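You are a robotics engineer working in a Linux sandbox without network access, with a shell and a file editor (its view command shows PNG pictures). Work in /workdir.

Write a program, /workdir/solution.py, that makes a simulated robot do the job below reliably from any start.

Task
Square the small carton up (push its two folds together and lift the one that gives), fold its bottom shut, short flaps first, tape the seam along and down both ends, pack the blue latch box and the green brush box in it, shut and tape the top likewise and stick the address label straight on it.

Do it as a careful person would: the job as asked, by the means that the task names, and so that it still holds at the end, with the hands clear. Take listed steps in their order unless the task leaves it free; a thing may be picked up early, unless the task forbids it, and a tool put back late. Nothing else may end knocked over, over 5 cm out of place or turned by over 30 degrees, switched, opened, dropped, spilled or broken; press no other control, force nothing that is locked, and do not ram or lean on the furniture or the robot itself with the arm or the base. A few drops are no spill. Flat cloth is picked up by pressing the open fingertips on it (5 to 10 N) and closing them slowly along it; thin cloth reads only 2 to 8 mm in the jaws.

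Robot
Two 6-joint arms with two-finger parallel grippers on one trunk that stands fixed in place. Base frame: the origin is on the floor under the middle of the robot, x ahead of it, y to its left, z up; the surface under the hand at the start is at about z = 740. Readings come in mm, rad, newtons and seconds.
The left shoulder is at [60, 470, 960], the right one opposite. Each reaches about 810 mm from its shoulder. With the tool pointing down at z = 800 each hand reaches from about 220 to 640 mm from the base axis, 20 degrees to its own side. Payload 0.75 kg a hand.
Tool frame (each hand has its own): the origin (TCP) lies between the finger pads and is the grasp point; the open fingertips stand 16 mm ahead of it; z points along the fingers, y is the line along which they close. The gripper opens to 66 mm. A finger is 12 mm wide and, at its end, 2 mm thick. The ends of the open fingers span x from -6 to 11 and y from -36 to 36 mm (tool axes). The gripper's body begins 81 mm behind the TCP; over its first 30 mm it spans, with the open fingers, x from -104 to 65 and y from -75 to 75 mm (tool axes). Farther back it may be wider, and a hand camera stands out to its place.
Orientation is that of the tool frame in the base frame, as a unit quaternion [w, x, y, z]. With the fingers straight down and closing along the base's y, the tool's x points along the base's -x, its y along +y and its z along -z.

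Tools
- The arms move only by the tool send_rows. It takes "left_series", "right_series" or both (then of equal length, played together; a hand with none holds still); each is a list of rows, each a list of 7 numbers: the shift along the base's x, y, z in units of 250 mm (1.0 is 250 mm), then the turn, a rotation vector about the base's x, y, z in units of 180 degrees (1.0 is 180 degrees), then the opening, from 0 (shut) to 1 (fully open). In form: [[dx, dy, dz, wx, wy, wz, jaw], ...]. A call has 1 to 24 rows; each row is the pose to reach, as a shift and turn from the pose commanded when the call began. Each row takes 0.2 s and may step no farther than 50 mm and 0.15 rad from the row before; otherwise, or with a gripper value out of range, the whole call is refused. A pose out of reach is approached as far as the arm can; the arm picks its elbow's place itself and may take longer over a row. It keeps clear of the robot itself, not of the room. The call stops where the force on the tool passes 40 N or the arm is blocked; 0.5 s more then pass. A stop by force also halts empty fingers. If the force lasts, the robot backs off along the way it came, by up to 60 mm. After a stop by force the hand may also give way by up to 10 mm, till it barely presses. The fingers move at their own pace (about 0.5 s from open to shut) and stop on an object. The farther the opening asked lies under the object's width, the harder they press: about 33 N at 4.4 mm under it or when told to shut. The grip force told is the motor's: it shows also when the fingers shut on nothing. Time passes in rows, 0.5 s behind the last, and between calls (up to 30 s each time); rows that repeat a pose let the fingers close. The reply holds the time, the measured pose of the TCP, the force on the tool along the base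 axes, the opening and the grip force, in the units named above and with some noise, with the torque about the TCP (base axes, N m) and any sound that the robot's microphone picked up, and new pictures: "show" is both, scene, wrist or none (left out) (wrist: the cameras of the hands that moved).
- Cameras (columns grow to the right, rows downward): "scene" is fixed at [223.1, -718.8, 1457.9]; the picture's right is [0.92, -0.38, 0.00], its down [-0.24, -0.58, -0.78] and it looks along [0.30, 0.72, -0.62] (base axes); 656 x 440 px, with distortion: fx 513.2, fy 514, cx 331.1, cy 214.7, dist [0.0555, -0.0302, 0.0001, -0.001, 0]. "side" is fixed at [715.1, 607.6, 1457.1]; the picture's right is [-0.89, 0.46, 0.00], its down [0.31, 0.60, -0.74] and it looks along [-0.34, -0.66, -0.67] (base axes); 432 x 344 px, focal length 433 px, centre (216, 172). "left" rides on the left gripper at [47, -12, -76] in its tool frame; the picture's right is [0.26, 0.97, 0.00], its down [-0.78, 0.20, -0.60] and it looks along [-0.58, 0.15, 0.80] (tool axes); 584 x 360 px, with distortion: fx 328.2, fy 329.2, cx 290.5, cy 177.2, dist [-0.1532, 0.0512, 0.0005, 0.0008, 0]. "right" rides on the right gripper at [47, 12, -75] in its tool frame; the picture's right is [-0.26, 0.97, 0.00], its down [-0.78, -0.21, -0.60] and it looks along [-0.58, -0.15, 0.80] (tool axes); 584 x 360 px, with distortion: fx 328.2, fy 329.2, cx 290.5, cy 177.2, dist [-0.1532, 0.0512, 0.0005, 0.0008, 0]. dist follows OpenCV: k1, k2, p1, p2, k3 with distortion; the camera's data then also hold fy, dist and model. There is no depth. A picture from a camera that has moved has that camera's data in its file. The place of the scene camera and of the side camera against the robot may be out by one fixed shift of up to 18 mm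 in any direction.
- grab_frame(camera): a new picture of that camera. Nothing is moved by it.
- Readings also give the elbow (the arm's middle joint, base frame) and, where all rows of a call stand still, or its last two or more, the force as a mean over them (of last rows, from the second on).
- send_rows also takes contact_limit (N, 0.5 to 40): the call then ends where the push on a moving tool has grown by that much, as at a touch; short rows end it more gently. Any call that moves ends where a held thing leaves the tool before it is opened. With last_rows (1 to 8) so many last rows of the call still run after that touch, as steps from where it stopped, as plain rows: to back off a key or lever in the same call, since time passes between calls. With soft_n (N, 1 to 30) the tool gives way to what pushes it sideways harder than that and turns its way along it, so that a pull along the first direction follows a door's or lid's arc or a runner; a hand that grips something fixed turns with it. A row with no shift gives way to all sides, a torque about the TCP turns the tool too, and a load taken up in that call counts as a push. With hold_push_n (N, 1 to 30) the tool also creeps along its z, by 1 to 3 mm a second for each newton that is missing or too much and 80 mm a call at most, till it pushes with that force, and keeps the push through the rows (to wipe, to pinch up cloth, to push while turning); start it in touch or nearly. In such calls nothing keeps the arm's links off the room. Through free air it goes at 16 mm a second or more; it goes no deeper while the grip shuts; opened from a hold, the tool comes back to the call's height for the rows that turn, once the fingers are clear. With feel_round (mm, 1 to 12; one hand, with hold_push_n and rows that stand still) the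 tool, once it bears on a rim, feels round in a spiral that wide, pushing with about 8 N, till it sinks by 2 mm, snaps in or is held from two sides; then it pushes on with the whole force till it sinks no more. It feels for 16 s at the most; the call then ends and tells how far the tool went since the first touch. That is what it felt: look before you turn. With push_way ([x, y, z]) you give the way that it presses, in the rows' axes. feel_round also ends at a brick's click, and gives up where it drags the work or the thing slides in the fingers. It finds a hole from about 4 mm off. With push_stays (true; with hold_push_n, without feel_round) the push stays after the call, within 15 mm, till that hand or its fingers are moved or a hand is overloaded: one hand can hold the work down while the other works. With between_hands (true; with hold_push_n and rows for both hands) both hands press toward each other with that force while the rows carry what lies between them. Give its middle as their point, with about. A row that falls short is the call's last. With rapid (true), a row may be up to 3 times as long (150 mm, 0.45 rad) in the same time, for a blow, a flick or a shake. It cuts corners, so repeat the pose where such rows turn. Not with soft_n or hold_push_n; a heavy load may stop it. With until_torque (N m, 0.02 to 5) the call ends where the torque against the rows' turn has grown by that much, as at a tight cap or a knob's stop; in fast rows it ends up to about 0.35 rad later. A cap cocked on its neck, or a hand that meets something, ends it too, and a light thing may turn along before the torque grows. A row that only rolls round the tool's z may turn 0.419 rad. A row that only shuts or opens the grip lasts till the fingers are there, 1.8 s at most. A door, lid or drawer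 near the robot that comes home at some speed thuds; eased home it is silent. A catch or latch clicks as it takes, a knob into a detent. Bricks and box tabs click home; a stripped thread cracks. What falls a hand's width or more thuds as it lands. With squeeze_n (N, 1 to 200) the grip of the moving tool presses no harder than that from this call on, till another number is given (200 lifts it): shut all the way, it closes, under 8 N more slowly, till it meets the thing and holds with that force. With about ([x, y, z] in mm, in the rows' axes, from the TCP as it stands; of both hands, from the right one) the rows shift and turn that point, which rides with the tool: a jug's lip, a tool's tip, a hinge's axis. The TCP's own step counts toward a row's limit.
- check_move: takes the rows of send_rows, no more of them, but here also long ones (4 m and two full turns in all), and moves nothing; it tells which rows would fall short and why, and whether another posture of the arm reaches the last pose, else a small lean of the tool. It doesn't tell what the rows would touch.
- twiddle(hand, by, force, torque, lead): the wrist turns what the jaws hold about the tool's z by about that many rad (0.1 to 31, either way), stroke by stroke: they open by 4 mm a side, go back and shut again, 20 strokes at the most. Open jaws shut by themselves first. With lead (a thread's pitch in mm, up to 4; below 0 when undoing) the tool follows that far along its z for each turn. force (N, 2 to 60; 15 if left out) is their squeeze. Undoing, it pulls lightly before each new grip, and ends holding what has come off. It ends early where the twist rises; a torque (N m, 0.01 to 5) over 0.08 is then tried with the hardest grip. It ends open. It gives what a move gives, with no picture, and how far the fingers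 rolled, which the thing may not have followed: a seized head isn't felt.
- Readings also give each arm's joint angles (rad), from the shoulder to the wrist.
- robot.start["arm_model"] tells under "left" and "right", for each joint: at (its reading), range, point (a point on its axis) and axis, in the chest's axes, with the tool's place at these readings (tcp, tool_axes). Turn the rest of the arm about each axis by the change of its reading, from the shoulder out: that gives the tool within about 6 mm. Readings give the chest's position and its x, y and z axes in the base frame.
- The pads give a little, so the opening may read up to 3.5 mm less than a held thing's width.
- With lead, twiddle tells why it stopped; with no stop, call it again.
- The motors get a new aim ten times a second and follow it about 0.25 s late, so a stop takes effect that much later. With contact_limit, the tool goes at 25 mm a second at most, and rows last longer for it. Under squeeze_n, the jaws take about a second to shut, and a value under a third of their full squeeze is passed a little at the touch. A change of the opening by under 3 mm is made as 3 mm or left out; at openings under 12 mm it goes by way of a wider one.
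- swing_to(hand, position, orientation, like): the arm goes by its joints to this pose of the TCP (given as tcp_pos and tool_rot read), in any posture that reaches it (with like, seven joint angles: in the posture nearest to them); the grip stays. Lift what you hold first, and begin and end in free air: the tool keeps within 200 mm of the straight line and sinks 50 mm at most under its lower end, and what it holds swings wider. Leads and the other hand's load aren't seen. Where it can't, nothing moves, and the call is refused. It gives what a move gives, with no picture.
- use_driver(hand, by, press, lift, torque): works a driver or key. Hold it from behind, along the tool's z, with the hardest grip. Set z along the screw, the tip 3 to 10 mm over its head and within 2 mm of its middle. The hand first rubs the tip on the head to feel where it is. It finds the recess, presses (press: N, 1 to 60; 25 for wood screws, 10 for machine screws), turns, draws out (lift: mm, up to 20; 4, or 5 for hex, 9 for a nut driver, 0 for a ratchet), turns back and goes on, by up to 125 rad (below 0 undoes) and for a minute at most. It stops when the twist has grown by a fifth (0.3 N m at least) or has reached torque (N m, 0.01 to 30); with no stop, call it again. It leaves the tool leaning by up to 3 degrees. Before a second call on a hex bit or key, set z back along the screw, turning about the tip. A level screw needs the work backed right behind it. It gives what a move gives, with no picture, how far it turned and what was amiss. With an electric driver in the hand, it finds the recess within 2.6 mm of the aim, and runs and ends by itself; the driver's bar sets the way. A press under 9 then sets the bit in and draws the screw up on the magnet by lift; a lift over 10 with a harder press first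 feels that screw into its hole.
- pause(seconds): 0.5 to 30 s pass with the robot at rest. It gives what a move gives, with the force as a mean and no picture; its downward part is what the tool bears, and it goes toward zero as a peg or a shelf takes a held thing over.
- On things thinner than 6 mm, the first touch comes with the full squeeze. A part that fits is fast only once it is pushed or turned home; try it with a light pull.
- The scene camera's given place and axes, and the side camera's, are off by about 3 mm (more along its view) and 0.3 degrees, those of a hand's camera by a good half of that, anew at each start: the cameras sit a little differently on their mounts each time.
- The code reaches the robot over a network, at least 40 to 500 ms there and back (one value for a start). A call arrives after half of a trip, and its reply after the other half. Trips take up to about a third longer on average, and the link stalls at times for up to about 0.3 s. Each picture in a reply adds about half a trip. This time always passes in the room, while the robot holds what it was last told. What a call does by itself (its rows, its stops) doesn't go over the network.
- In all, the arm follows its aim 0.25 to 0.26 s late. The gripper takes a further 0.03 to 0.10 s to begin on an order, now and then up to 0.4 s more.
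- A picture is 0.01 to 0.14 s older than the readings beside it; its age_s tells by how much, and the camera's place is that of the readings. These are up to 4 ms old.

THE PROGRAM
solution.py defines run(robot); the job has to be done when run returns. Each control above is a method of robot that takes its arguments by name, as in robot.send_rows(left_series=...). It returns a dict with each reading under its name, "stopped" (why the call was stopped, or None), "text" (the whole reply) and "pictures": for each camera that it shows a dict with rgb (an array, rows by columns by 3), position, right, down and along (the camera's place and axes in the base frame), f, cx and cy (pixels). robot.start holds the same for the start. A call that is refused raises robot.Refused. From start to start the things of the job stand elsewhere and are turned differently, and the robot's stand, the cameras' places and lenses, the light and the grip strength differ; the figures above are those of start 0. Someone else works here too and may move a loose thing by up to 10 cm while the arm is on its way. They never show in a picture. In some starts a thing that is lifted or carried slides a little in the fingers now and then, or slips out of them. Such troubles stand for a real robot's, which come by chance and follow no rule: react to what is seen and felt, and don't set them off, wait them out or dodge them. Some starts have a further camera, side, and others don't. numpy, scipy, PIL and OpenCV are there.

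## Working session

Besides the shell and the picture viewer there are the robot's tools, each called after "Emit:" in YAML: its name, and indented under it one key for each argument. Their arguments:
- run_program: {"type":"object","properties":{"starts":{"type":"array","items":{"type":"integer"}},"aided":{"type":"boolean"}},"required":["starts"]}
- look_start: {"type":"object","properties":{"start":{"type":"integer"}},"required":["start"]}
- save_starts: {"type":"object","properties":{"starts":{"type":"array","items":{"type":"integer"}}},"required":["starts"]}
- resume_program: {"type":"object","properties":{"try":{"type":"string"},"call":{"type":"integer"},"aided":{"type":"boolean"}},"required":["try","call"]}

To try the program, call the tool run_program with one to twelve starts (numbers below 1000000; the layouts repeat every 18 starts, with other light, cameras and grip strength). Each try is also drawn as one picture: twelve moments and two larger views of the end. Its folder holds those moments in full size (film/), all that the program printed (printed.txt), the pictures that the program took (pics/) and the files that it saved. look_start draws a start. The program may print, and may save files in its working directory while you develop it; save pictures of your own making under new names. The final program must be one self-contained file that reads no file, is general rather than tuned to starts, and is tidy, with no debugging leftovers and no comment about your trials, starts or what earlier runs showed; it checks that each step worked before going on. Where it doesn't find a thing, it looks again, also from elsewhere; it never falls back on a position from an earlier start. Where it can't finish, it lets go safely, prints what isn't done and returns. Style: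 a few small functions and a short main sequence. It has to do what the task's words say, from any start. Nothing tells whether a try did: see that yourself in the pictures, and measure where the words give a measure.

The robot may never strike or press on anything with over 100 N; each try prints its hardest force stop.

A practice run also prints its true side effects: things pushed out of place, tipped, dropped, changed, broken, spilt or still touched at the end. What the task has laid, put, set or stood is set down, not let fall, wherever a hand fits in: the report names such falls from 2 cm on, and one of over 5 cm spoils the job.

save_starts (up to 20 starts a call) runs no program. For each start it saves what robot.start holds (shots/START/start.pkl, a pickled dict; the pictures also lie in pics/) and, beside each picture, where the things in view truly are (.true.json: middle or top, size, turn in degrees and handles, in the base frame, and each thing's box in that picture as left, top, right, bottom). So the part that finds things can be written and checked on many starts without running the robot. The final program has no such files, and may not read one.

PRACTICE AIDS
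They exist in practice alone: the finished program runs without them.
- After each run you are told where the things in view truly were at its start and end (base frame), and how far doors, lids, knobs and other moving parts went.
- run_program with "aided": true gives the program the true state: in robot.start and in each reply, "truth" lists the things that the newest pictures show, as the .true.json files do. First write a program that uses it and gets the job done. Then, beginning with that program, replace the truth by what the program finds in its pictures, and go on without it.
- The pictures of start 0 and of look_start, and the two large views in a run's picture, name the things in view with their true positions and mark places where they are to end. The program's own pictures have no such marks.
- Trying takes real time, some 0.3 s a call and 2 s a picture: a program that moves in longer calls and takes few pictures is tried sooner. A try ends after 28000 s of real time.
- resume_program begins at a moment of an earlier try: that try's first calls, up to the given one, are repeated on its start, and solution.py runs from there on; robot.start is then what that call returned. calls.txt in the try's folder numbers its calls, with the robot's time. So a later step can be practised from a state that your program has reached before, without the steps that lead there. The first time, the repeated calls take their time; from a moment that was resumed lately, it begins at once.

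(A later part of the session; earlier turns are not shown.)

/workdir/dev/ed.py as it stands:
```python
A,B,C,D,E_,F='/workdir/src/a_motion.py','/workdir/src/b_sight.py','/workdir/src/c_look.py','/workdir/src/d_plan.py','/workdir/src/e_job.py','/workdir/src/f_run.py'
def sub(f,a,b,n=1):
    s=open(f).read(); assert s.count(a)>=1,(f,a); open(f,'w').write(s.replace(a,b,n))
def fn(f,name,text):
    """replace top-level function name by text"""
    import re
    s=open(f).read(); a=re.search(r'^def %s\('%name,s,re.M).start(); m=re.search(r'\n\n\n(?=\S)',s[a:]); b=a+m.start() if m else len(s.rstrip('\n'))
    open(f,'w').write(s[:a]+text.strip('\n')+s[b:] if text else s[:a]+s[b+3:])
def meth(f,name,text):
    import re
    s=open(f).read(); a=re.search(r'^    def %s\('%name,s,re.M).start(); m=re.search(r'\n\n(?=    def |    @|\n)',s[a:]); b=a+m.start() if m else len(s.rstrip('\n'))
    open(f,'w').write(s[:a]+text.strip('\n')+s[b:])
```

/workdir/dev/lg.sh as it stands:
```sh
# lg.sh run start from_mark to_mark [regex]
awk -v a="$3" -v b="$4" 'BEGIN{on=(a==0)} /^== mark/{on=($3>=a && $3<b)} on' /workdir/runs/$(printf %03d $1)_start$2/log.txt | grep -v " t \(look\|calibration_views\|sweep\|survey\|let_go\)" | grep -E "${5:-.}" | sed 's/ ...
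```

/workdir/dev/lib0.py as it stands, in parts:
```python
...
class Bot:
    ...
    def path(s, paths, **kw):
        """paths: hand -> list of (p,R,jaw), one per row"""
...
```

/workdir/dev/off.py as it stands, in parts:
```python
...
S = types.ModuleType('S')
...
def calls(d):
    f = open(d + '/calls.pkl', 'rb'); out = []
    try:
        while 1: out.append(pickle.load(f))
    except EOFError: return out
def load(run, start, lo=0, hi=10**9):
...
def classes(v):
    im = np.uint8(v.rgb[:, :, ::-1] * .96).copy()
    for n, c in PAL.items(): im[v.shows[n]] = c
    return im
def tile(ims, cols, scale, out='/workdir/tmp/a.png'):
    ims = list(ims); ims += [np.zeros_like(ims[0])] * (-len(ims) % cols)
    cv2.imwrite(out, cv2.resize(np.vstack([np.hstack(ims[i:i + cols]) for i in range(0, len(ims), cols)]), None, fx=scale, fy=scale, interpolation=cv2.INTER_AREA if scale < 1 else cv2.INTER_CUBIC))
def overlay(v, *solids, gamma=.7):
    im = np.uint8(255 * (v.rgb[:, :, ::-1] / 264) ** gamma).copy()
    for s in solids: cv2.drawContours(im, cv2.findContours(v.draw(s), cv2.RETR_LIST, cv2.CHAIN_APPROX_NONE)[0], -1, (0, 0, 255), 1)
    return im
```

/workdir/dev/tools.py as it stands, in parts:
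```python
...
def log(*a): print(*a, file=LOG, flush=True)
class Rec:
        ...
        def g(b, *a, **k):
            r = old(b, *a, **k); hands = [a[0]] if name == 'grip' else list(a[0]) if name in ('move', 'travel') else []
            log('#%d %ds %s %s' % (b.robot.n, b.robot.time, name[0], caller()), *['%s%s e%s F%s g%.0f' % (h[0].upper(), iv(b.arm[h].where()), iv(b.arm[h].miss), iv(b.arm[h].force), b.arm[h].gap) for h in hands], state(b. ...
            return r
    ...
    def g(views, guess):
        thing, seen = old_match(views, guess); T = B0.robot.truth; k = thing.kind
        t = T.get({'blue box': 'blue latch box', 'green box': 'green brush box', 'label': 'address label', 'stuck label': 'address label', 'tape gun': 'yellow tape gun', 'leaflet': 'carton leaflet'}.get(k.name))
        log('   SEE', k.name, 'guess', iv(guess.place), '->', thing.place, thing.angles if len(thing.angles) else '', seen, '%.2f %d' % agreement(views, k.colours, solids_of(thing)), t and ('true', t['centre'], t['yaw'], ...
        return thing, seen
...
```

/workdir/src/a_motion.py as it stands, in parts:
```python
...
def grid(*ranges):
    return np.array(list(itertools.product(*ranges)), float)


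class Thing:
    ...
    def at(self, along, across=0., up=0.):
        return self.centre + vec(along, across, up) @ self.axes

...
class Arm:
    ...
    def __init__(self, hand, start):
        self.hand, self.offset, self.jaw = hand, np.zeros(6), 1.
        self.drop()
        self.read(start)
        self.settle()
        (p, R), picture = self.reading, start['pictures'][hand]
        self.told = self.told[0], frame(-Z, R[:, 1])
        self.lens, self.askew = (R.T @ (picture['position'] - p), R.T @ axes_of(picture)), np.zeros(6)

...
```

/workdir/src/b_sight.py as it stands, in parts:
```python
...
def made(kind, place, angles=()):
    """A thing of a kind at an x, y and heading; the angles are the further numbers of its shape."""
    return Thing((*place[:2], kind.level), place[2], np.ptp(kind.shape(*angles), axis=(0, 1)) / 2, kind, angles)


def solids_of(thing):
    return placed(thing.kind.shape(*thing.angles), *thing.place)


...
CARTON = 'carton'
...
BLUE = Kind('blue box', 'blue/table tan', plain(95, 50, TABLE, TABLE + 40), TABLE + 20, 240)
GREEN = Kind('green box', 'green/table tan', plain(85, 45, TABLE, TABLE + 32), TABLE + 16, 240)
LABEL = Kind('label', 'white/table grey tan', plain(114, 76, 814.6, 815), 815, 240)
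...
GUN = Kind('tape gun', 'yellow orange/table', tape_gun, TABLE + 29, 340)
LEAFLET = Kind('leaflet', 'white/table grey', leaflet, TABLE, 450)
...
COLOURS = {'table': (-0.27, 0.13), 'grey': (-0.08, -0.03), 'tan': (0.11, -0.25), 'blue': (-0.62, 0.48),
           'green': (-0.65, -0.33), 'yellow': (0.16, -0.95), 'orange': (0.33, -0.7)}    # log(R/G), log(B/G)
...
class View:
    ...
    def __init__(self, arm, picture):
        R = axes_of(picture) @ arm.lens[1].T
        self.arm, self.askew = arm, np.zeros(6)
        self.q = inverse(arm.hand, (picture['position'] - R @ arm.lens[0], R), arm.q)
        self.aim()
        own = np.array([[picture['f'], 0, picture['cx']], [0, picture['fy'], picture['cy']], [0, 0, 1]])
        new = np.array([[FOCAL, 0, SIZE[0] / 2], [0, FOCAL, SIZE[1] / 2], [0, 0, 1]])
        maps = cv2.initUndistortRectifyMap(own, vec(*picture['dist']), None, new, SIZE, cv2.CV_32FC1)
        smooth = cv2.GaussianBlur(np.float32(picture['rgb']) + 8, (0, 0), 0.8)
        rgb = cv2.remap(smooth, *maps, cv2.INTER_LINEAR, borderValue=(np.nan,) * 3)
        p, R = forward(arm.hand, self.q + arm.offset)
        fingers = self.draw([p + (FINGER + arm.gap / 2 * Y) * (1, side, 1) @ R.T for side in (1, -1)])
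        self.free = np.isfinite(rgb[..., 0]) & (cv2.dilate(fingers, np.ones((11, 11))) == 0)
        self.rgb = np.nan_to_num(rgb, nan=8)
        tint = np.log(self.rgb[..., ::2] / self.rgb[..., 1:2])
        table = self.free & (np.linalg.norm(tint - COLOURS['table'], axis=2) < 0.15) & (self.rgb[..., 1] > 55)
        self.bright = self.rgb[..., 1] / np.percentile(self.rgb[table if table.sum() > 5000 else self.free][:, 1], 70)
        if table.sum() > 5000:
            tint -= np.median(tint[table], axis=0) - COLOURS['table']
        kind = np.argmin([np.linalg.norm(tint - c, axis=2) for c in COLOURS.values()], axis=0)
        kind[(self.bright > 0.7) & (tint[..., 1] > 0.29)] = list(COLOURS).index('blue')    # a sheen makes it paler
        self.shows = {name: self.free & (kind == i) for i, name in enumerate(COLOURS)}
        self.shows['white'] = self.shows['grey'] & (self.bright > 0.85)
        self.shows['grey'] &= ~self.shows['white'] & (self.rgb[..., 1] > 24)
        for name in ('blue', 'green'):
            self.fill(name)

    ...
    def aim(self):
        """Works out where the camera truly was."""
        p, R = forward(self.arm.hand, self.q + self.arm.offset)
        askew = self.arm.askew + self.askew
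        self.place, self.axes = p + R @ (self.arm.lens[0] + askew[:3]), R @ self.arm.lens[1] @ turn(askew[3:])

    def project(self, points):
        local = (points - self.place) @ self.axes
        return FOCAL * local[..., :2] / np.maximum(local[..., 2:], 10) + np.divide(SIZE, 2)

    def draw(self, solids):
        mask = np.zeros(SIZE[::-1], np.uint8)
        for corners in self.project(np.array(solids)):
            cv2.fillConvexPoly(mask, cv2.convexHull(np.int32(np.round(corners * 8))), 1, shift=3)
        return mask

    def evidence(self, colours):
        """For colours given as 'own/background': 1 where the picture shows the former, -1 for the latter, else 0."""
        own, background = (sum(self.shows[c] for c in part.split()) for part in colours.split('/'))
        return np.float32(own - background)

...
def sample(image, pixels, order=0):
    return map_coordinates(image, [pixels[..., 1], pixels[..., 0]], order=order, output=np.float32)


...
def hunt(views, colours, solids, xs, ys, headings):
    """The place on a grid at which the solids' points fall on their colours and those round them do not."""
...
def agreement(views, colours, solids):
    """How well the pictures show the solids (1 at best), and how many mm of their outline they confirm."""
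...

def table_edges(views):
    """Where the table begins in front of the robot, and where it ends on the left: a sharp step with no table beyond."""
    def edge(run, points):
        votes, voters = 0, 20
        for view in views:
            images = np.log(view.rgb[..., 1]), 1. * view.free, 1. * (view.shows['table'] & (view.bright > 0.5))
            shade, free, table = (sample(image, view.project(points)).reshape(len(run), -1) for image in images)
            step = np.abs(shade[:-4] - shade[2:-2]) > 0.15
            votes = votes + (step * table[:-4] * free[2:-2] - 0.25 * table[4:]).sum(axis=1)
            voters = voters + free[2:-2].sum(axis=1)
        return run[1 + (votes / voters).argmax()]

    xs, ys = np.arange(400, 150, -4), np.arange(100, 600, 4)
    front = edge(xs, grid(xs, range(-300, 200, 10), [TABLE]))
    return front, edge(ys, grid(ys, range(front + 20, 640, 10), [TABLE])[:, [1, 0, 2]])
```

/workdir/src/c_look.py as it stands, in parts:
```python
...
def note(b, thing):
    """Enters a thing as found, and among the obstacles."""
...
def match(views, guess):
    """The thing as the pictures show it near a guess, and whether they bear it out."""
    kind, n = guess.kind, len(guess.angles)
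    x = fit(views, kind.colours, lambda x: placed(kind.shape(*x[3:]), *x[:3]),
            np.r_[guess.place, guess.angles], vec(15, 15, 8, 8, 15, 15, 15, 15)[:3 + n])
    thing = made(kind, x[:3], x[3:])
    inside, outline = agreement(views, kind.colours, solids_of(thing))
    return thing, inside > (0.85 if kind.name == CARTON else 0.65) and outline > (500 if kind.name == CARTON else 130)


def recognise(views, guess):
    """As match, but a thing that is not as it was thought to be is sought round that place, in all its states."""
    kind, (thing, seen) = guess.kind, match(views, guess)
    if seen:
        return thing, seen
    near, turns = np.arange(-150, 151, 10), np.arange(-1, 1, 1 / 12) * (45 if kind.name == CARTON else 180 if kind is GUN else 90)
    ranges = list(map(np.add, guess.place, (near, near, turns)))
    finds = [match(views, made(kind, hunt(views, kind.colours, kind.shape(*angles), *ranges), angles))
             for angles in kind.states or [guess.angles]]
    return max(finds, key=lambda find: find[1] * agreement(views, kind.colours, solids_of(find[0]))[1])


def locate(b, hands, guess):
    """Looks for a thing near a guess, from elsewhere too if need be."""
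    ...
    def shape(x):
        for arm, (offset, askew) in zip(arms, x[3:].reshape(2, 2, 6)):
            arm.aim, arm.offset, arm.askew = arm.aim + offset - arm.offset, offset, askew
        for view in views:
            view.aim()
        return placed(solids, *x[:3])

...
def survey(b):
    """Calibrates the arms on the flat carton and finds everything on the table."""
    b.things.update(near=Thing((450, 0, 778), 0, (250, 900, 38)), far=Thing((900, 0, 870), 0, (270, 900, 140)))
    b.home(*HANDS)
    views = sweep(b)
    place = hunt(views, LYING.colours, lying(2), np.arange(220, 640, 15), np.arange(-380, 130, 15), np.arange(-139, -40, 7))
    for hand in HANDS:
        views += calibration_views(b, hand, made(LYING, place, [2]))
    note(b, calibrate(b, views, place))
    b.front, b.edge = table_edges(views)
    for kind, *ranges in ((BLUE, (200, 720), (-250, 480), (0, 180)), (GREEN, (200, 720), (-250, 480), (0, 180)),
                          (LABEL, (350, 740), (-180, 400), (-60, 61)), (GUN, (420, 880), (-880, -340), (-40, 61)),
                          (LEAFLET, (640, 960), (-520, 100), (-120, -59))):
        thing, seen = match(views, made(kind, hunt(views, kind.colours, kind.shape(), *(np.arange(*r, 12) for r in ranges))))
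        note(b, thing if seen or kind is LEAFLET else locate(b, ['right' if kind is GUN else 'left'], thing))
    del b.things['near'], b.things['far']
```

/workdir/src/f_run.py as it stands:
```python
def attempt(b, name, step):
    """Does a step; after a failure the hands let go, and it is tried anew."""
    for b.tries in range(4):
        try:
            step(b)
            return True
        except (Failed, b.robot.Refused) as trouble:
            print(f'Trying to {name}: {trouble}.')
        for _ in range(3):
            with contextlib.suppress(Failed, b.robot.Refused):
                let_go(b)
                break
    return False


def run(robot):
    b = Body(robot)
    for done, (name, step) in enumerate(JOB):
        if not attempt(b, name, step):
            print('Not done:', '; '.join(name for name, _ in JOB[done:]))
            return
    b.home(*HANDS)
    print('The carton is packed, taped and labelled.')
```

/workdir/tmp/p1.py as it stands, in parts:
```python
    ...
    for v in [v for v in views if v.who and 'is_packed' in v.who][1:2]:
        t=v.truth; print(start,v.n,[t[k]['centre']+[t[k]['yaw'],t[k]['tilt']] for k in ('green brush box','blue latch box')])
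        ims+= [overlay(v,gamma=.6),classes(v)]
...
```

View /workdir/tmp/a.png

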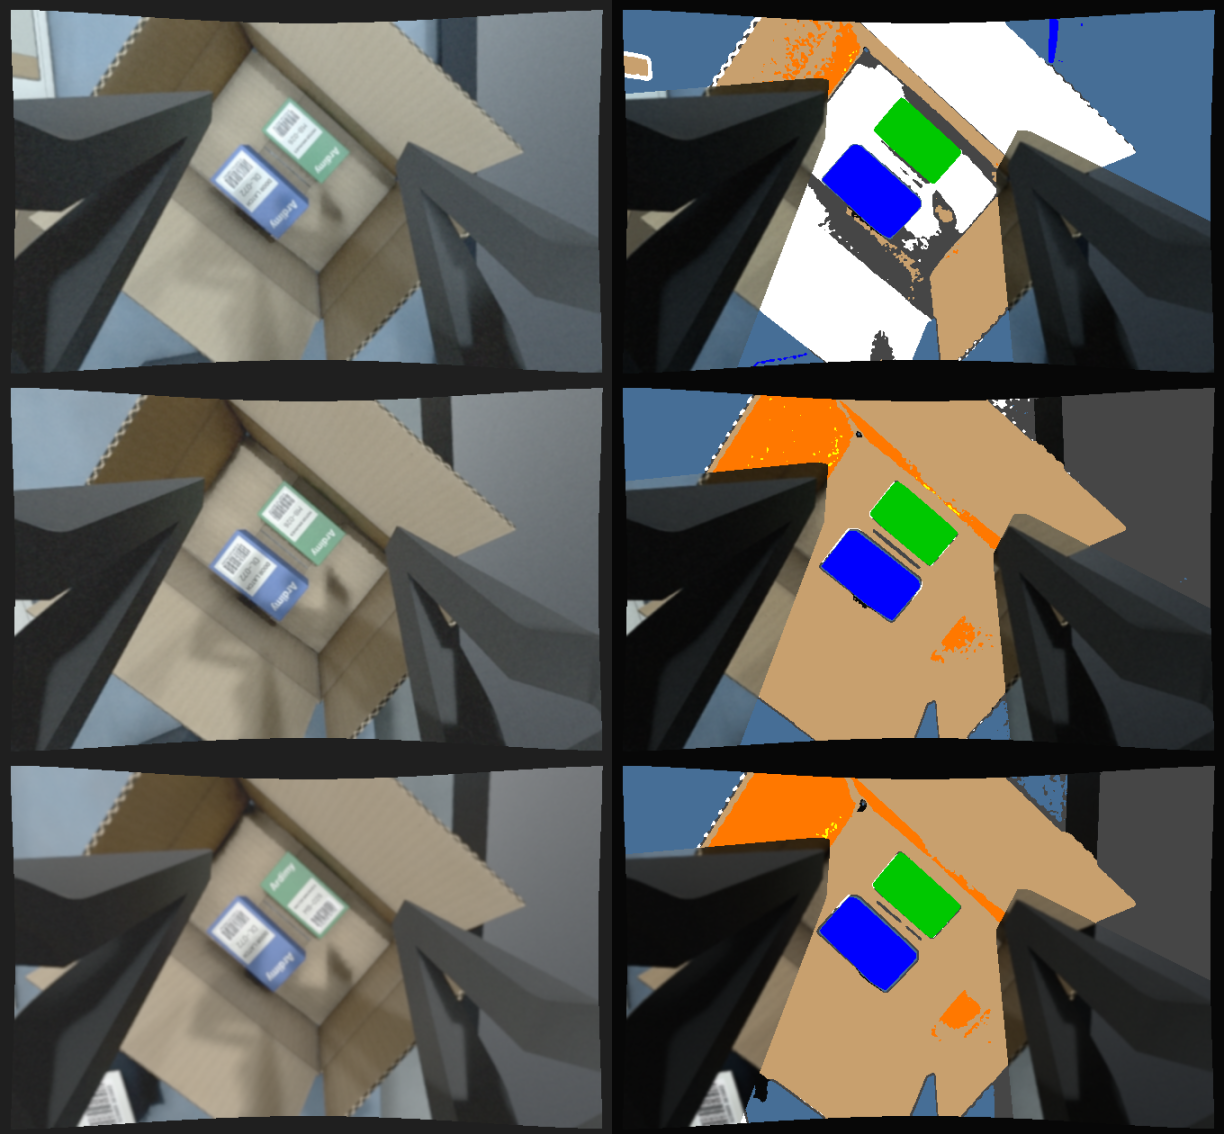

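```bash
cd /workdir && cat > tmp/p2.py <<'E'
import sys; sys.path.insert(0,'/workdir/dev')
from off import *
for start in (39,46,50):
    arms,views,T=load(54,start)
    for h in S.HANDS:
        rows=[]
        for v in views:
            if v.arm.hand!=h: continue
            tint=np.log(v.rgb[...,::2]/v.rgb[...,1:2])
            table=v.free&(np.linalg.norm(tint-S.COLOURS['table'],axis=2)<.15)&(v.rgb[...,1]>55)
            pts=S.grid(range(320,700,6),range(-600,210,6),[740]); px=v.project(pts); ok=(((pts-v.place)@v.axes)[:,2]>50)&(S.sample(np.uint8(v.free),px)>0)
            t=np.array([S.sample(tint[...,i],px[ok]) for i in (0,1)]).T; g=S.sample(v.rgb[...,1],px[ok]); k=(t[:,1]-t[:,0]>.2)&(t[:,1]<.35)&(t[:,0]>-.5)&(g>40)
            if k.sum()>100 and table.sum()>5000: rows.append((v.n,*(100*np.median(tint[table],axis=0)),*(100*np.median(t[k],axis=0)),np.percentile(g[k],70),np.mean(v.picture['rgb'])))
        print(start,h,' '.join('%d:%d,%d|%d,%d g%d m%d'%r for r in rows[::max(1,len(rows)//14)]))
E
python3 tmp/p2.py
```

```text
39 left 11:-26,17|-25,17 g129 m64 15:-27,18|-27,18 g137 m81 21:-28,18|-28,18 g122 m89 27:-27,18|-27,18 g130 m101 33:-26,18|-29,19 g126 m84 64:-28,19|-28,19 g124 m76 145:-26,17|-27,18 g113 m66 194:-25,16|-28,18 g120 m58 238:-27,18|-27,18 g137 m73 293:-26,18|-27,18 g120 m74 327:-26,17|-27,18 g128 m73 353:-29,19|-28,18 g118 m63 378:-27,18|-28,19 g121 m57 408:-15,9|-28,18 g133 m63 425:-15,9|-27,18 g139 m78 439:-27,18|-27,18 g143 m66 451:-15,9|-27,18 g153 m69
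39 right 4:-25,18|-25,18 g123 m82 6:-26,18|-27,19 g121 m74 40:-25,18|-25,18 g142 m92 42:-25,18|-26,19 g142 m105 44:-25,18|-27,19 g118 m82 47:-25,18|-25,18 g138 m87 51:-26,19|-26,19 g131 m96 53:-25,18|-26,19 g134 m98 56:-24,17|-26,18 g147 m88 82:-24,18|-24,17 g143 m88 89:-24,18|-24,18 g143 m84 97:-24,18|-24,18 g146 m84 127:-26,18|-27,19 g133 m80 146:-25,18|-25,18 g144 m74 163:-24,17|-25,18 g129 m69 195:-24,18|-25,18 g144 m79 208:-25,18|-27,19 g137 m87 217:-25,18|-25,18 g146 m91 228:-25,18|-25,18 g138 m50 291:-24,17|-25,18 g135 m86 295:-26,18|-26,18 g128 m71 318:-25,18|-26,18 g124 m75 328:-25,18|-26,18 g130 m57 348:-25,18|-26,18 g140 m75
46 left 11:-23,10|-23,10 g120 m53 13:-23,10|-23,10 g107 m40 15:-23,11|-23,11 g117 m64 18:-23,11|-23,11 g132 m83 21:-25,11|-25,12 g118 m80 23:-23,11|-23,10 g134 m73 27:-24,11|-24,11 g119 m78 30:-23,11|-23,10 g131 m69 33:-25,12|-26,12 g104 m63 37:-23,11|-24,11 g136 m82 67:-23,10|-22,10 g124 m54 83:-27,12|-25,12 g106 m66 139:-23,11|-24,11 g113 m76 157:-24,11|-24,11 g107 m62 176:-25,11|-24,11 g133 m56 208:-24,11|-24,11 g136 m59 220:-24,11|-24,11 g137 m69 262:-24,11|-24,11 g135 m67 329:-24,11|-25,11 g111 m75 333:-24,11|-24,11 g134 m63 359:-24,11|-24,11 g145 m90 426:-24,11|-24,11 g126 m77 429:-24,11|-24,11 g138 m65 453:-24,11|-24,11 g146 m90 507:-24,11|-24,11 g122 m78 510:-24,11|-24,11 g134 m64
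46 right 4:-24,12|-24,11 g124 m83 41:-25,12|-25,12 g109 m72 46:-26,12|-26,13 g98 m75 52:-25,13|-26,13 g127 m87 58:-26,13|-28,14 g106 m78 110:-27,13|-27,13 g111 m66 158:-25,12|-25,13 g121 m52 209:-25,12|-25,12 g118 m50 230:-24,12|-26,12 g125 m75 237:-25,12|-26,13 g115 m69 244:-24,12|-26,12 g118 m71 263:-29,14|-28,14 g100 m42 338:-24,12|-26,12 g120 m72 427:-25,12|-25,12 g126 m66 445:-25,12|-26,13 g116 m42 508:-26,13|-26,13 g104 m54
50 left 11:-24,14|-26,15 g137 m66 15:-26,15|-27,15 g143 m86 20:-27,15|-28,16 g142 m101 25:-26,15|-27,15 g155 m96 32:-21,6|-29,16 g129 m81 60:-27,15|-26,15 g149 m98 83:-26,15|-26,15 g170 m95 115:-26,15|-26,15 g170 m87 149:-26,15|-26,15 g159 m82 255:-26,14|-28,15 g120 m66 303:-19,6|-28,16 g153 m77 320:-27,15|-28,16 g148 m78 387:-26,15|-28,16 g163 m98 425:-26,15|-28,16 g158 m85 485:-26,14|-28,16 g156 m70 498:-26,14|-28,16 g141 m66
50 right 4:-20,11|-20,11 g134 m92 38:-21,12|-22,12 g145 m99 43:-21,12|-22,12 g128 m88 48:-21,11|-21,12 g156 m88 55:-22,12|-23,13 g123 m85 180:-22,12|-22,12 g131 m86 196:-22,12|-22,12 g129 m83 234:-21,12|-21,11 g152 m81 276:-20,11|-20,11 g151 m71 307:-21,12|-21,12 g136 m55 330:-20,11|-20,11 g148 m96 388:-21,12|-21,12 g152 m75 400:-20,11|-20,11 g138 m92 416:-20,11|-21,12 g148 m61 495:-21,12|-21,12 g140 m69 508:-20,11|-20,11 g156 m105 524:-20,11|-21,12 g142 m57
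```

```bash
cd /workdir && cat > tmp/p3.py <<'E'
import sys; sys.path.insert(0,'/workdir/dev')
from off import *
ims=[]
arms,views,T=load(54,42,540)
mk=pickle.load(open('/workdir/runs/054_start42/mark_14.pkl','rb'))
print(mk['found']['label'], T['address label'])
lab=S.made(S.LABEL,(*T['address label']['centre'][:2],T['address label']['yaw']+90))
for v in [v for v in views if v.who and 'peel_label' in v.who][:6]:
    th,seen=S.match([v],lab)
    print(v.n,v.who[-4:-2],th.place,seen,S.agreement([v],S.LABEL.colours,S.solids_of(th)))
    ims+= [overlay(v,S.solids_of(th),gamma=.6),classes(v)]
tile(ims[:4],2,0.9)
E
python3 tmp/p3.py
```

```text
{'centre': array([ 680. , -159.3,  815. ]), 'heading': np.float64(-39.68254060987379), 'half': array([57. , 38. ,  0.2]), 'kind': 'LABEL', 'angles': array([], dtype=float64)} {'name': 'address label', 'centre': [581.0, 147.0, 815.0], 'size': [76.0, 114.0, 0.0], 'yaw': -83.0, 'tilt': 0, 'foot_top_z': [814.0, 816.0]}
571 ['peel_label', 'approach'] [581. 147.   7.] False (np.float32(0.0), np.int64(0))
574 ['locate', 'look'] [581. 147.   7.] False (np.float32(0.0), np.int64(0))
576 ['locate', 'look'] [579.4 145.3   7. ] True (np.float32(0.91354674), np.int64(280))
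580 ['peel_label', 'approach'] [581. 147.   7.] False (np.float32(0.0), np.int64(0))
583 ['locate', 'look'] [581. 147.   7.] False (np.float32(0.0), np.int64(0))
588 ['peel_label', 'approach'] [581. 147.   7.] False (np.float32(0.0), np.int64(0))
```

View /workdir/tmp/a.png

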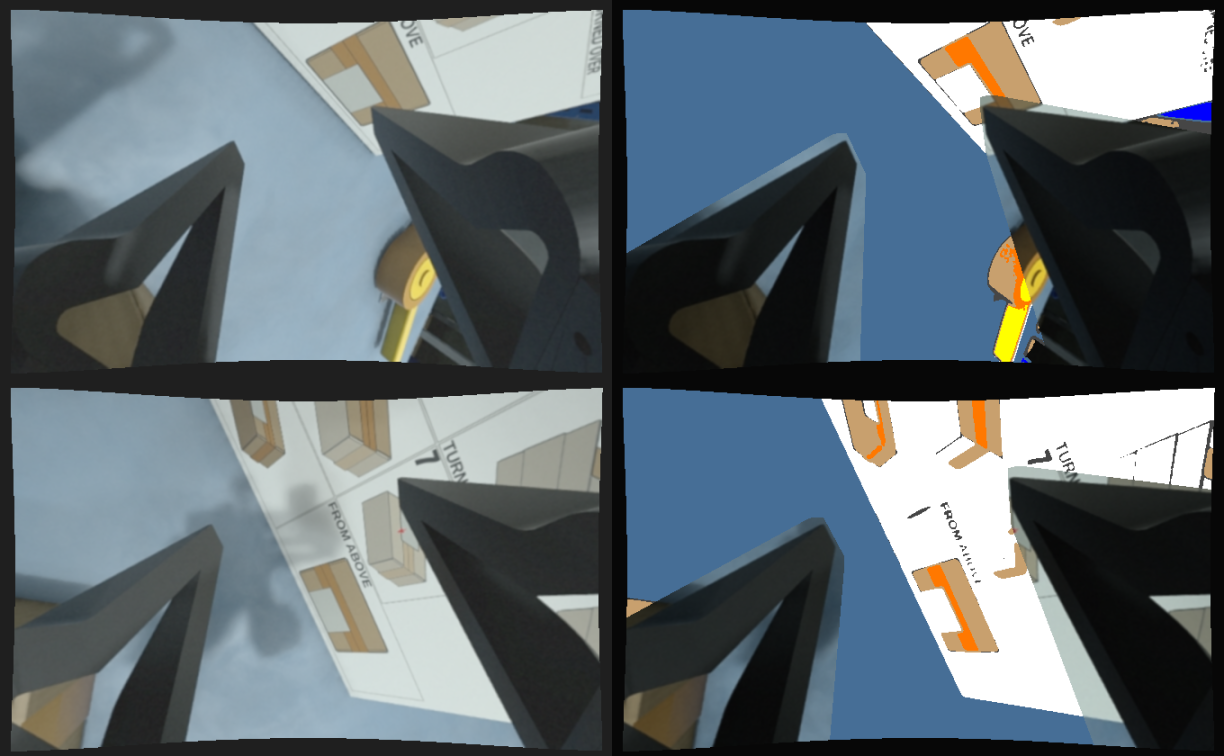

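```bash
cd /workdir && W=150 bash dev/lg.sh 54 50 1 2 | head -30; cat > tmp/p4.py <<'E'
import sys; sys.path.insert(0,'/workdir/dev')
from off import *
C=calls('/workdir/runs/054_start50'); last={}
for n,k,r,x in C:
    for t in r.get('truth',[]):
        if t['name'] in('address label','green brush box','blue latch box') and x and x['n']<200:
            s=(t['centre'],t['yaw'],t['tilt'])
            if t['name'] not in last or np.abs(np.subtract(s[0],last[t['name']][0])).max()>4: print(x['n'],t['name'],s); last[t['name']]=s
for m in (1,2):
    mk=pickle.load(open('/workdir/runs/054_start50/mark_%d.pkl'%m,'rb'))
    print({k:(v['centre'].round(),round(v['heading'])) for k,v in mk['found'].items()},mk['other'],mk['places'] if m==2 else '')
E
python3 tmp/p4.py | cut -c1-700
```

```text
== mark 1 call 62 make room
#64 209s t approach:771 L(311 51 826) e(-1 1 -2) F(-2 4 0) g66 w2 C(407 -192 742) h-63
   SEE blue box guess (318 26 104) -> [318.  27. 104.]  True 0.95 238 (true [315.0 27.0 760.0] -166.0 0)
#67 213s m take_box:1156 L(317 29 790) e(0 2 -3) F(0 2 -1) g66 w2 C(407 -192 742) h-63
#69 216s m take_box:1158 L(316 28 754) e(-1 1 -4) F(-1 2 -1) g66 w2 C(407 -192 742) h-63
#70 218s g take_box:1159 L(317 28 754) e(-1 1 -4) F(-2 2 0) g48 w2 C(407 -192 742) h-63
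#71 220s m take_box:1162 L(318 27 814) e(0 0 -4) F(0 -2 -2) g48 w2 C(407 -192 742) h-63
#72 225s t set_box:1172 L(395 200 825) e(-1 0 -3) F(1 -2 0) g48 w2 C(407 -192 742) h-63
#73 226s m set_box:1173 L(395 202 796) e(-2 2 -4) F(-3 2 -3) g48 w2 C(407 -192 742) h-63
#76 231s m set_box:1175 L(394 201 768) e(-2 1 -2) F(-4 2 -2) g48 w2 C(407 -192 742) h-63
#77 233s m set_box:1176 L(395 200 755) e(-1 0 -2) F(-3 2 -3) g48 w2 C(407 -192 742) h-63
#78 234s g set_box:1178 L(396 201 755) e(-1 1 -2) F(1 -1 -1) g55 w2 C(407 -192 742) h-63
#79 237s m set_box:1179 L(398 200 784) e(1 0 1) F(2 -1 0) g55 w2 C(407 -192 742) h-63
#80 238s m set_box:1180 L(398 200 828) e(1 0 0) F(0 0 0) g55 w2 C(407 -192 742) h-63
#81 242s t approach:771 L(449 47 824) e(0 1 -4) F(4 -3 -1) g64 w2 C(407 -192 742) h-63
   SEE green box guess (443 23 74) -> [443.1  21.4  74.3]  True 0.97 217 (true [440.0 23.0 756.0] -16.0 0)
#84 245s m take_box:1156 L(444 22 790) e(1 1 -3) F(4 -5 -1) g64 w2 C(407 -192 742) h-63
#87 250s m take_box:1158 L(443 22 759) e(0 0 1) F(-5 6 -1) g64 w2 C(407 -192 742) h-63
#88 252s g take_box:1159 L(443 21 759) e(0 0 1) F(-4 4 0) g43 w2 C(407 -192 742) h-63
#89 254s m take_box:1162 L(443 22 819) e(0 0 1) F(-3 1 -1) g43 w2 C(407 -192 742) h-63
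#90 258s t set_box:1172 L(529 109 827) e(-3 -1 -1) F(5 -4 2) g43 w2 C(407 -192 742) h-63
#91 259s m set_box:1173 L(529 110 797) e(-2 0 -3) F(-6 4 -3) g43 w2 C(407 -192 742) h-63
#94 264s m set_box:1175 L(533 110 790) e(1 0 19) F(-16 12 19) g43 w2 C(407 -192 742) h-63
  #95 STOP row 4 (left hand): the force on the tool passed its limit at 44 N (the readings
  #96 STOP row 5 (left hand): the force on the tool passed its limit at 44 N (the readings
  #97 STOP row 5 (left hand): the force on the tool passed its limit at 53 N (the readings
FAILED make room : an arm is blocked
#99 269s g let_go:1666 R(309 -365 993) e(0 1 -6) F(0 0 0) g66 w2 C(407 -192 742) h-63
#100 272s m let_go:1667 R(302 -369 1081) e(-1 2 -7) F(1 0 1) g66 w2 C(407 -192 742) h-63
#102 277s m put_back:1444 L(532 112 820) e(-3 2 -8) F(-3 2 -1) g43 w2 C(407 -192 742) h-63
1 blue latch box ([315.0, 27.0, 760.0], -166.0, 0)
1 green brush box ([440.0, 23.0, 756.0], -16.0, 0)
1 address label ([573.0, 47.0, 815.0], -113.0, 0)
71 blue latch box ([316.0, 25.0, 821.0], -166.0, 0)
72 blue latch box ([395.0, 198.0, 831.0], -150.0, 0)
73 blue latch box ([394.0, 199.0, 803.0], -150.0, 0)
76 blue latch box ([394.0, 199.0, 774.0], -150.0, 0)
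77 blue latch box ([395.0, 198.0, 761.0], -150.0, 0)
89 green brush box ([440.0, 23.0, 817.0], -16.0, 0)
90 green brush box ([526.0, 109.0, 824.0], -2.0, 1)
90 address label ([614.0, 59.0, 815.0], -135.0, 0)
91 green brush box ([527.0, 111.0, 794.0], -2.0, 1)
94 green brush box ([530.0, 110.0, 787.0], -1.0, 1)
102 green brush box ([529.0, 114.0, 817.0], -1.0, 3)
102 address label ([617.0, 58.0, 821.0], -136.0, 0)
103 green brush box ([440.0, 24.0, 926.0], -17.0, 3)
103 address label ([616.0, 58.0, 815.0], -136.0, 0)
104 green brush box ([439.0, 25.0, 763.0], -16.0, 6)
105 green brush box ([441.0, 23.0, 756.0], -16.0, 0)
121 green brush box ([442.0, 23.0, 815.0], -16.0, 0)
122 green brush box ([527.0, 110.0, 824.0], 0.0, 0)
123 green brush box ([527.0, 112.0, 794.0], 0.0, 0)
126 green brush box ([529.0, 111.0, 781.0], 0.0, 1)
134 green brush box ([530.0, 111.0, 809.0], 0.0, 1)
135 green brush box ([443.0, 22.0, 950.0], -16.0, 1)
136 green brush box ([443.0, 23.0, 795.0], -16.0, 1)
137 green brush box ([443.0, 23.0, 775.0], -16.0, 1)
138 green brush box ([443.0, 23.0, 756.0], -16.0, 0)
156 green brush box ([444.0, 20.0, 816.0], -16.0, 0)
157 green brush box ([532.0, 109.0, 837.0], 0.0, 1)
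158 green brush box ([533.0, 110.0, 820.0], 0.0, 19)
160 green brush box ([532.0, 108.0, 814.0], 0.0, 31)
162 green brush box ([528.0, 109.0, 782.0], 0.0, 48)
164 green brush box ([528.0, 95.0, 756.0], -2.0, 0)
164 address label ([621.0, 55.0, 815.0], -138.0, 0)
{'carton': (array([ 409., -192.,  744.]), -63), 'blue box': (array([318.,  26., 760.]), 104), 'green box': (array([443.,  23., 756.]), 74), 'label': (array([ 738., -155.,  815.]), -16), 'tape gun': (array([ 673., -539.,  769.]), 22), 'leaflet': (array([ 829., -152.,  740.]), -89)} {'front': np.int64(252), 'edge': np.int64(316)} 
{'carton': (array([ 409., -192.,  744.]), -63), 'blue box': (array([397., 200., 760.]), 120), 'green box': (array([532., 110., 756.]), 90), 'label': (array([ 738., -155.,  815.]), -16), 'tape gun': (array([ 673., -539.,  769.]), 22), 'leaflet': (array([ 829., -152.,  740.]), -89)} {'front': np.int64(252), 'edge': np.int64(316)} {'work': {'centre': array([ 350. , -105. ,  866.3]), 'heading': np.float64(137.0), 'half': array([113.5,  78.5, 126.7]), 'kind': 'INVERTED', 'angles': array([90.])}, 'packing': {'centre': array([350. , -35. , 792.3]), 'heading': np.float64(137.0), 'half': array([113.5,  78.5, 126.7]), 'kind': 'UPRIGHT', 'angles': array([90.])}}
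```

```bash
cd /workdir && cat > tmp/e1.py <<'E'
import sys; sys.path.insert(0,'/workdir/dev')
from ed import *
sub(B,'''        table = self.free & (np.linalg.norm(tint - COLOURS['table'], axis=2) < 0.15) & (self.rgb[..., 1] > 55)
        self.bright = self.rgb[..., 1] / np.percentile(self.rgb[table if table.sum() > 5000 else self.free][:, 1], 70)
        if table.sum() > 5000:
            tint -= np.median(tint[table], axis=0) - COLOURS['table']
''','''        table = self.free & (np.linalg.norm(tint - COLOURS['table'], axis=2) < 0.13) & (self.rgb[..., 1] > 55)
        if table.sum() > 5000:
            arm.casts.append([*np.median(tint[table], axis=0) - COLOURS['table'], np.percentile(self.rgb[table][:, 1], 70)])
        *cast, level = np.median(arm.casts or [(0, 0, 130)], axis=0)
        tint, self.bright = tint - cast, self.rgb[..., 1] / level
''')
sub(A,"self.hand, self.offset, self.jaw = hand, np.zeros(6), 1.","self.hand, self.offset, self.jaw, self.casts = hand, np.zeros(6), 1., []")
sub(B,'''def table_edges(views):''','''def spill(views, colours, solids):
    """The share of a band round the solids that has their own colour."""
    band = []
    for view in views:
        near, far = (cv2.dilate(view.draw(solids), np.ones((n, n))) for n in (7, 23))
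        band.append(view.evidence(colours)[(far > near) & view.free])
    return np.mean(np.concatenate([*band, [0]]) > 0)


def table_edges(views):''')
sub(C,'''    return thing, inside > (0.85 if kind.name == CARTON else 0.65) and outline > (500 if kind.name == CARTON else 130)
''','''    if kind.name == CARTON:
        return thing, inside > 0.85 and outline > 500
    return thing, inside > 0.65 and outline > 130 and spill(views, kind.colours, solids_of(thing)) < 0.25
''')
sub(C,'''    for kind, *ranges in ((BLUE, (200, 720), (-250, 480), (0, 180)), (GREEN, (200, 720), (-250, 480), (0, 180)),
                          (LABEL, (350, 740), (-180, 400), (-60, 61)), (GUN, (420, 880), (-880, -340), (-40, 61)),
                          (LEAFLET, (640, 960), (-520, 100), (-120, -59))):
        thing, seen = match(views, made(kind, hunt(views, kind.colours, kind.shape(), *(np.arange(*r, 12) for r in ranges))))
        note(b, thing if seen or kind is LEAFLET else locate(b, ['right' if kind is GUN else 'left'], thing))
''','''    leaflet = note(b, search(views, LEAFLET, (640, 960), (-520, 100), (-120, -59))[0])
    for view in views:
        view.shows['white'] &= cv2.dilate(view.draw(solids_of(leaflet)), np.ones((15, 15))) == 0
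    for kind, *ranges in ((LABEL, (350, 740), (-180, 400), (-60, 61)), (GUN, (420, 880), (-880, -340), (-40, 61)),
                          (BLUE, (200, 720), (-250, 480), (0, 180)), (GREEN, (200, 720), (-250, 480), (0, 180))):
        thing, seen = search(views, kind, *ranges)
        note(b, thing if seen else locate(b, ['right' if kind is GUN else 'left'], thing))
''')
sub(C,'''def recognise(views, guess):''','''def search(views, kind, *ranges):
    """As match, for a thing that may be anywhere within ranges of x, y and heading."""
    return match(views, made(kind, hunt(views, kind.colours, kind.shape(), *(np.arange(*r, 12) for r in ranges))))


def recognise(views, guess):''')
E
python3 tmp/e1.py; cat > tmp/sv.py <<'E'
import sys; sys.path.insert(0,'/workdir/dev')
from off import *
import os
N={'label':('address label',90),'tape gun':('yellow tape gun',0),'blue box':('blue latch box',90),'green box':('green brush box',90)}
for run,start in eval(sys.argv[1]):
    f='/workdir/runs/%03d_start%d/mark_1.pkl'%(run,start)
    if not os.path.exists(f): continue
    mk=pickle.load(open(f,'rb')); arms,views,_=load(run,start,0,mk['n'])
    views=[v for v in views if 'locate' not in v.who]; T=views[0].truth if 0 else views[-1].truth
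    for h in S.HANDS: arms[h].offset,arms[h].askew=mk['arms'][h]['offset'],mk['arms'][h]['askew']
    for v in views: v.aim()
    lf,seen=S.search(views,S.LEAFLET,(640,960),(-520,100),(-120,-59)); s='%d leaflet %s %d'%(start,lf.place.round(),seen)
    for v in views: v.shows['white']&=cv2.dilate(v.draw(S.solids_of(lf)),np.ones((15,15)))==0
    for kind,*r in ((S.LABEL,(350,740),(-180,400),(-60,61)),(S.GUN,(420,880),(-880,-340),(-40,61)),(S.BLUE,(200,720),(-250,480),(0,180)),(S.GREEN,(200,720),(-250,480),(0,180))):
        t,seen=S.search(views,kind,*r); tr=T[N[kind.name][0]]; c=t.at(-141.5,-50.5) if kind is S.GUN else t.centre
        s+=' | %s d%.0f %d i%.2f s%.2f'%(kind.name[:4],np.linalg.norm((c-tr['centre'])[:2]),seen,S.agreement(views,kind.colours,S.solids_of(t))[0],S.spill(views,kind.colours,S.solids_of(t)))
    print(s,flush=True)
E
(python3 tmp/sv.py "[(54,s) for s in (37,38,39,40,42,43,46,50)]+[(53,19),(53,20)]" > tmp/o1.txt 2>&1 &  python3 tmp/sv.py "[(53,s) for s in (21,22,24,25,27,28,30,32,33,34)]" > tmp/o2.txt 2>&1; wait); cat tmp/o1.txt tmp/o2.txt
```

```text
37 leaflet [ 749. -126.  -85.] 1 | labe d6 1 i0.87 s0.02 | tape d5 1 i0.96 s0.00 | blue d5 1 i0.94 s0.00 | gree d6 1 i0.94 s0.00
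38 leaflet [ 760. -362.  -92.] 1 | labe d7 1 i0.93 s0.02 | tape d4 1 i0.98 s0.03 | blue d5 1 i0.90 s0.00 | gree d6 1 i0.88 s0.00
39 leaflet [ 703. -113.  -95.] 1 | labe d5 1 i0.97 s0.01 | tape d7 1 i0.99 s0.01 | blue d5 1 i0.88 s0.00 | gree d5 1 i0.88 s0.00
40 leaflet [ 870. -348.  -88.] 1 | labe d3 1 i0.92 s0.01 | tape d8 1 i0.99 s0.03 | blue d2 1 i0.93 s0.00 | gree d2 1 i0.91 s0.00
42 leaflet [ 759. -166.  -99.] 1 | labe d2 1 i0.94 s0.01 | tape d4 1 i0.87 s0.00 | blue d1 1 i0.92 s0.00 | gree d0 1 i0.92 s0.00
43 leaflet [ 717. -307.  -86.] 1 | labe d4 1 i0.94 s0.02 | tape d2 1 i0.99 s0.01 | blue d3 1 i0.93 s0.01 | gree d3 1 i0.83 s0.00
46 leaflet [ 686. -369.  -64.] 0 | labe d9 1 i0.95 s0.02 | tape d6 1 i0.98 s0.00 | blue d8 1 i0.91 s0.00 | gree d8 1 i0.90 s0.00
50 leaflet [ 829. -335.  -90.] 1 | labe d1 1 i0.76 s0.02 | tape d4 1 i0.97 s0.02 | blue d3 1 i0.95 s0.00 | gree d3 1 i0.90 s0.00
19 leaflet [ 752. -124.  -86.] 1 | labe d5 1 i0.95 s0.02 | tape d9 1 i0.96 s0.00 | blue d4 1 i0.93 s0.00 | gree d5 1 i0.93 s0.00
20 leaflet [ 759. -357.  -92.] 1 | labe d8 1 i0.95 s0.02 | tape d5 1 i0.98 s0.03 | blue d7 1 i0.92 s0.00 | gree d9 1 i0.88 s0.00
21 leaflet [ 702. -116.  -95.] 1 | labe d3 1 i0.99 s0.14 | tape d5 1 i0.98 s0.01 | blue d2 1 i0.91 s0.00 | gree d2 1 i0.87 s0.00
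22 leaflet [ 870. -348.  -89.] 1 | labe d4 1 i0.88 s0.01 | tape d12 1 i0.91 s0.05 | blue d2 1 i0.93 s0.00 | gree d2 1 i0.92 s0.00
24 leaflet [ 761. -168.  -99.] 1 | labe d1 1 i0.95 s0.01 | tape d3 1 i0.92 s0.01 | blue d0 1 i0.93 s0.00 | gree d0 1 i0.91 s0.00
25 leaflet [ 716. -307.  -86.] 1 | labe d4 1 i0.95 s0.03 | tape d2 1 i0.98 s0.02 | blue d3 1 i0.91 s0.00 | gree d3 1 i0.81 s0.00
27 leaflet [ 799. -303.  -91.] 1 | labe d3 1 i0.89 s0.01 | tape d9 1 i0.97 s0.01 | blue d2 1 i0.95 s0.00 | gree d3 1 i0.93 s0.00
28 leaflet [ 827. -466.  -60.] 0 | labe d10 1 i0.80 s0.03 | tape d33 0 i0.23 s0.03 | blue d10 1 i0.93 s0.01 | gree d8 1 i0.89 s0.00
30 leaflet [ 762. -154.  -90.] 1 | labe d11 1 i0.82 s0.02 | tape d12 1 i0.99 s0.03 | blue d8 1 i0.95 s0.00 | gree d6 1 i0.91 s0.00
32 leaflet [ 827. -333.  -90.] 1 | labe d1 1 i0.86 s0.07 | tape d7 1 i0.97 s0.02 | blue d2 1 i0.94 s0.00 | gree d3 1 i0.91 s0.00
33 leaflet [ 817. -136.  -91.] 1 | labe d7 1 i0.90 s0.01 | tape d2 1 i0.95 s0.03 | blue d6 1 i0.95 s0.00 | gree d8 1 i0.90 s0.00
34 leaflet [ 802. -180.  -85.] 1 | labe d4 1 i0.89 s0.01 | tape d3 1 i0.96 s0.02 | blue d2 1 i0.95 s0.00 | gree d4 1 i0.91 s0.00
```

```bash
cd /workdir && W=200 bash dev/lg.sh 54 42 5 6 'crease|FAILED|fold_short' | head -24; grep -n "FAILED" runs/054_start42/log.txt
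```

```text
#209 531s t fold_short_flaps:1382 L(265 -29 1011) e(1 -1 -4) F(3 -6 2) g66 w86 b[0 0 -34 -36] c(350 -106 866) h136
#212 536s m fold_short_flaps:1384 L(264 -28 957) e(0 1 2) F(-1 2 -2) g66 w86 b[0 0 -34 -36] c(350 -106 866) h136
#213 538s g fold_short_flaps:1385 L(264 -27 957) e(-1 1 2) F(0 2 1) g2 w86 b[0 -4 -34 -36] c(352 -104 867) h138
#214 539s m fold_short_flaps:1386 L(266 -28 957) e(-1 0 2) F(0 -2 1) g2 w86 b[0 -4 -34 -36] c(354 -104 867) h138
#215 542s t fold_short_flaps:1388 R(471 -217 1002) e(-1 -2 -2) F(-5 -3 -4) g66 w86 b[0 -4 -34 -36] c(354 -104 867) h138
#216 544s m crease:1363 R(470 -217 959) e(-2 -2 -4) F(-5 -3 -3) g66 w86 b[0 -4 -34 -36] c(354 -104 867) h138
#218 549s m crease:1367 L(265 -27 958) e(-2 1 3) F(-6 11 0) g2 w88 b[56 -4 -34 -36] c(352 -103 867) h139
#221 555s g crease:1373 R(428 -177 867) e(-1 -1 -5) F(1 1 -1) g18 w88 b[164 -4 -34 -36] c(355 -104 870) h139
#223 560s m crease:1375 R(413 -160 889) e(0 0 -2) F(2 1 0) g66 w89 b[110 -5 -34 -36] c(355 -103 868) h139
#224 562s g fold_short_flaps:1390 L(266 -28 960) e(-1 0 5) F(-1 2 0) g66 w89 b[109 -1 -34 -36] c(354 -102 866) h139
#225 564s m fold_short_flaps:1391 L(227 4 1002) e(-1 -1 -1) F(1 -4 1) g66 w89 b[109 -1 -34 -36] c(354 -102 866) h139
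#226 566s m crease:1363 L(227 4 964) e(-1 -1 0) F(-1 2 -2) g66 w89 b[109 -1 -34 -36] c(354 -102 866) h139
#230 575s g crease:1373 L(271 -34 873) e(0 0 2) F(2 -3 0) g18 w87 b[109 160 -34 -36] c(353 -102 867) h139
#232 580s m crease:1375 L(287 -51 893) e(0 -1 2) F(0 -1 0) g66 w87 b[107 108 -34 -36] c(356 -104 866) h139
#233 583s m fold_short_flaps:1393 L(262 -28 1003) e(0 -1 -1) F(2 -8 4) g66 R(437 -184 1001) e(-1 -1 -2) F(-6 -3 -4) g66 w87 b[102 102 -34 -36] c(355 -104 866) h138
298:FAILED fold the top shut : a short flap does not fold down
425:FAILED stick the label on : the label does not stay where it is seen
461:FAILED stick the label on : the label does not stay where it is seen
497:FAILED stick the label on : the label does not stay where it is seen
```

```bash
cd /workdir && cat > tmp/p5.py <<'E'
import sys; sys.path.insert(0,'/workdir/dev')
from off import *
run,start=54,46
mk=pickle.load(open('/workdir/runs/%03d_start%d/mark_1.pkl'%(run,start),'rb')); arms,views,_=load(run,start,0,mk['n'])
for h in S.HANDS: arms[h].offset,arms[h].askew=mk['arms'][h]['offset'],mk['arms'][h]['askew']
for v in views: v.aim()
lf,seen=S.search(views,S.LEAFLET,(640,960),(-520,100),(-120,-59))
lf2,seen2=S.search(views,S.LEAFLET,(640,1060),(-620,100),(-120,-59)); print(lf2.place,seen2)
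vs=sorted(views,key=lambda v:-v.shows['white'].sum())[:6]
tile([overlay(v,S.solids_of(lf),S.solids_of(lf2)) for v in vs],3,0.6)
E
python3 tmp/p5.py; sed -n 283,299p runs/054_start42/log.txt | cut -c1-210
```

```text
[ 687.4 -370.5  -63.9] False
#422 1039s m set_box:1180 L(330 -57 951) e(2 1 -4) F(5 -9 4) g50 w88 b[90 90 90 90] t[0 0 -36 -35] c(352 -36 792) h137 z+1
#423 1044s t look:719 L(325 -61 985) e(0 0 -4) F(4 -4 1) g65 w88 b[90 90 90 90] t[0 0 -36 -35] c(352 -36 792) h137 z+1
   SEE green box guess (325 -62 136) -> [328.6 -64.6 135.4]  True 0.96 266 ('true', [329.0, -63.0, 763.0], -135.0, 0)
== mark 12 call 426 fold the top shut
#428 1054s t fold_short_flaps:1382 L(268 43 940) e(0 1 -1) F(3 -3 2) g65 w88 b[90 90 90 90] t[0 0 -36 -35] c(352 -36 792) h137 z+1
#429 1055s m fold_short_flaps:1384 L(267 44 879) e(-1 2 -2) F(-3 5 -2) g65 w88 b[90 90 90 90] t[0 0 -36 -35] c(352 -36 792) h137 z+1
#430 1057s g fold_short_flaps:1385 L(268 44 879) e(-1 1 -2) F(0 0 0) g2 w88 b[90 90 90 90] t[0 -4 -36 -35] c(352 -35 792) h137 z+1
#431 1060s m fold_short_flaps:1386 L(269 -27 880) e(2 1 -1) F(-2 4 -3) g2 w88 b[90 90 90 90] t[0 -4 -36 -35] c(357 -102 792) h140 z+1
#432 1064s t fold_short_flaps:1388 R(472 -215 927) e(0 0 -3) F(-2 -1 0) g66 w88 b[90 90 90 90] t[0 -4 -36 -35] c(357 -102 793) h140 z+1
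#433 1065s m crease:1363 R(471 -215 886) e(-1 0 -3) F(-3 -2 -2) g66 w88 b[90 90 90 90] t[0 -4 -36 -35] c(357 -102 793) h140 z+1
#434 1068s m push:1360 R(426 -175 857) e(0 -4 -5) F(-1 -3 1) g66 w88 b[90 90 90 90] t[64 -3 -36 -35] c(355 -101 793) h140 z+1
#435 1070s m crease:1367 L(268 -26 880) e(1 2 -1) F(-4 8 -3) g3 w88 b[90 90 90 90] t[64 -3 -36 -35] c(356 -101 792) h140 z+1
#436 1073s m push:1360 R(422 -171 811) e(-2 -1 -5) F(2 2 2) g66 w88 b[90 90 90 90] t[118 -4 -36 -35] c(356 -101 792) h139 z+1
#437 1075s m push:1360 R(424 -174 795) e(-5 2 -2) F(-8 -4 4) g66 w88 b[90 90 90 90] t[132 -4 -36 -35] c(357 -102 793) h139 z+1
#438 1077s g crease:1373 R(422 -168 796) e(-8 7 -1) F(-6 1 6) g46 w88 b[90 90 90 90] t[133 -6 -36 -35] c(361 -103 793) h138 z+1
FAILED fold the top shut : a short flap does not fold down
#440 1078s g let_go:1666 L(271 -26 881) e(4 2 0) F(0 4 -1) g15 w88 b[90 90 90 90] t[133 -2 -36 -35] c(362 -104 792) h138 z+1
```

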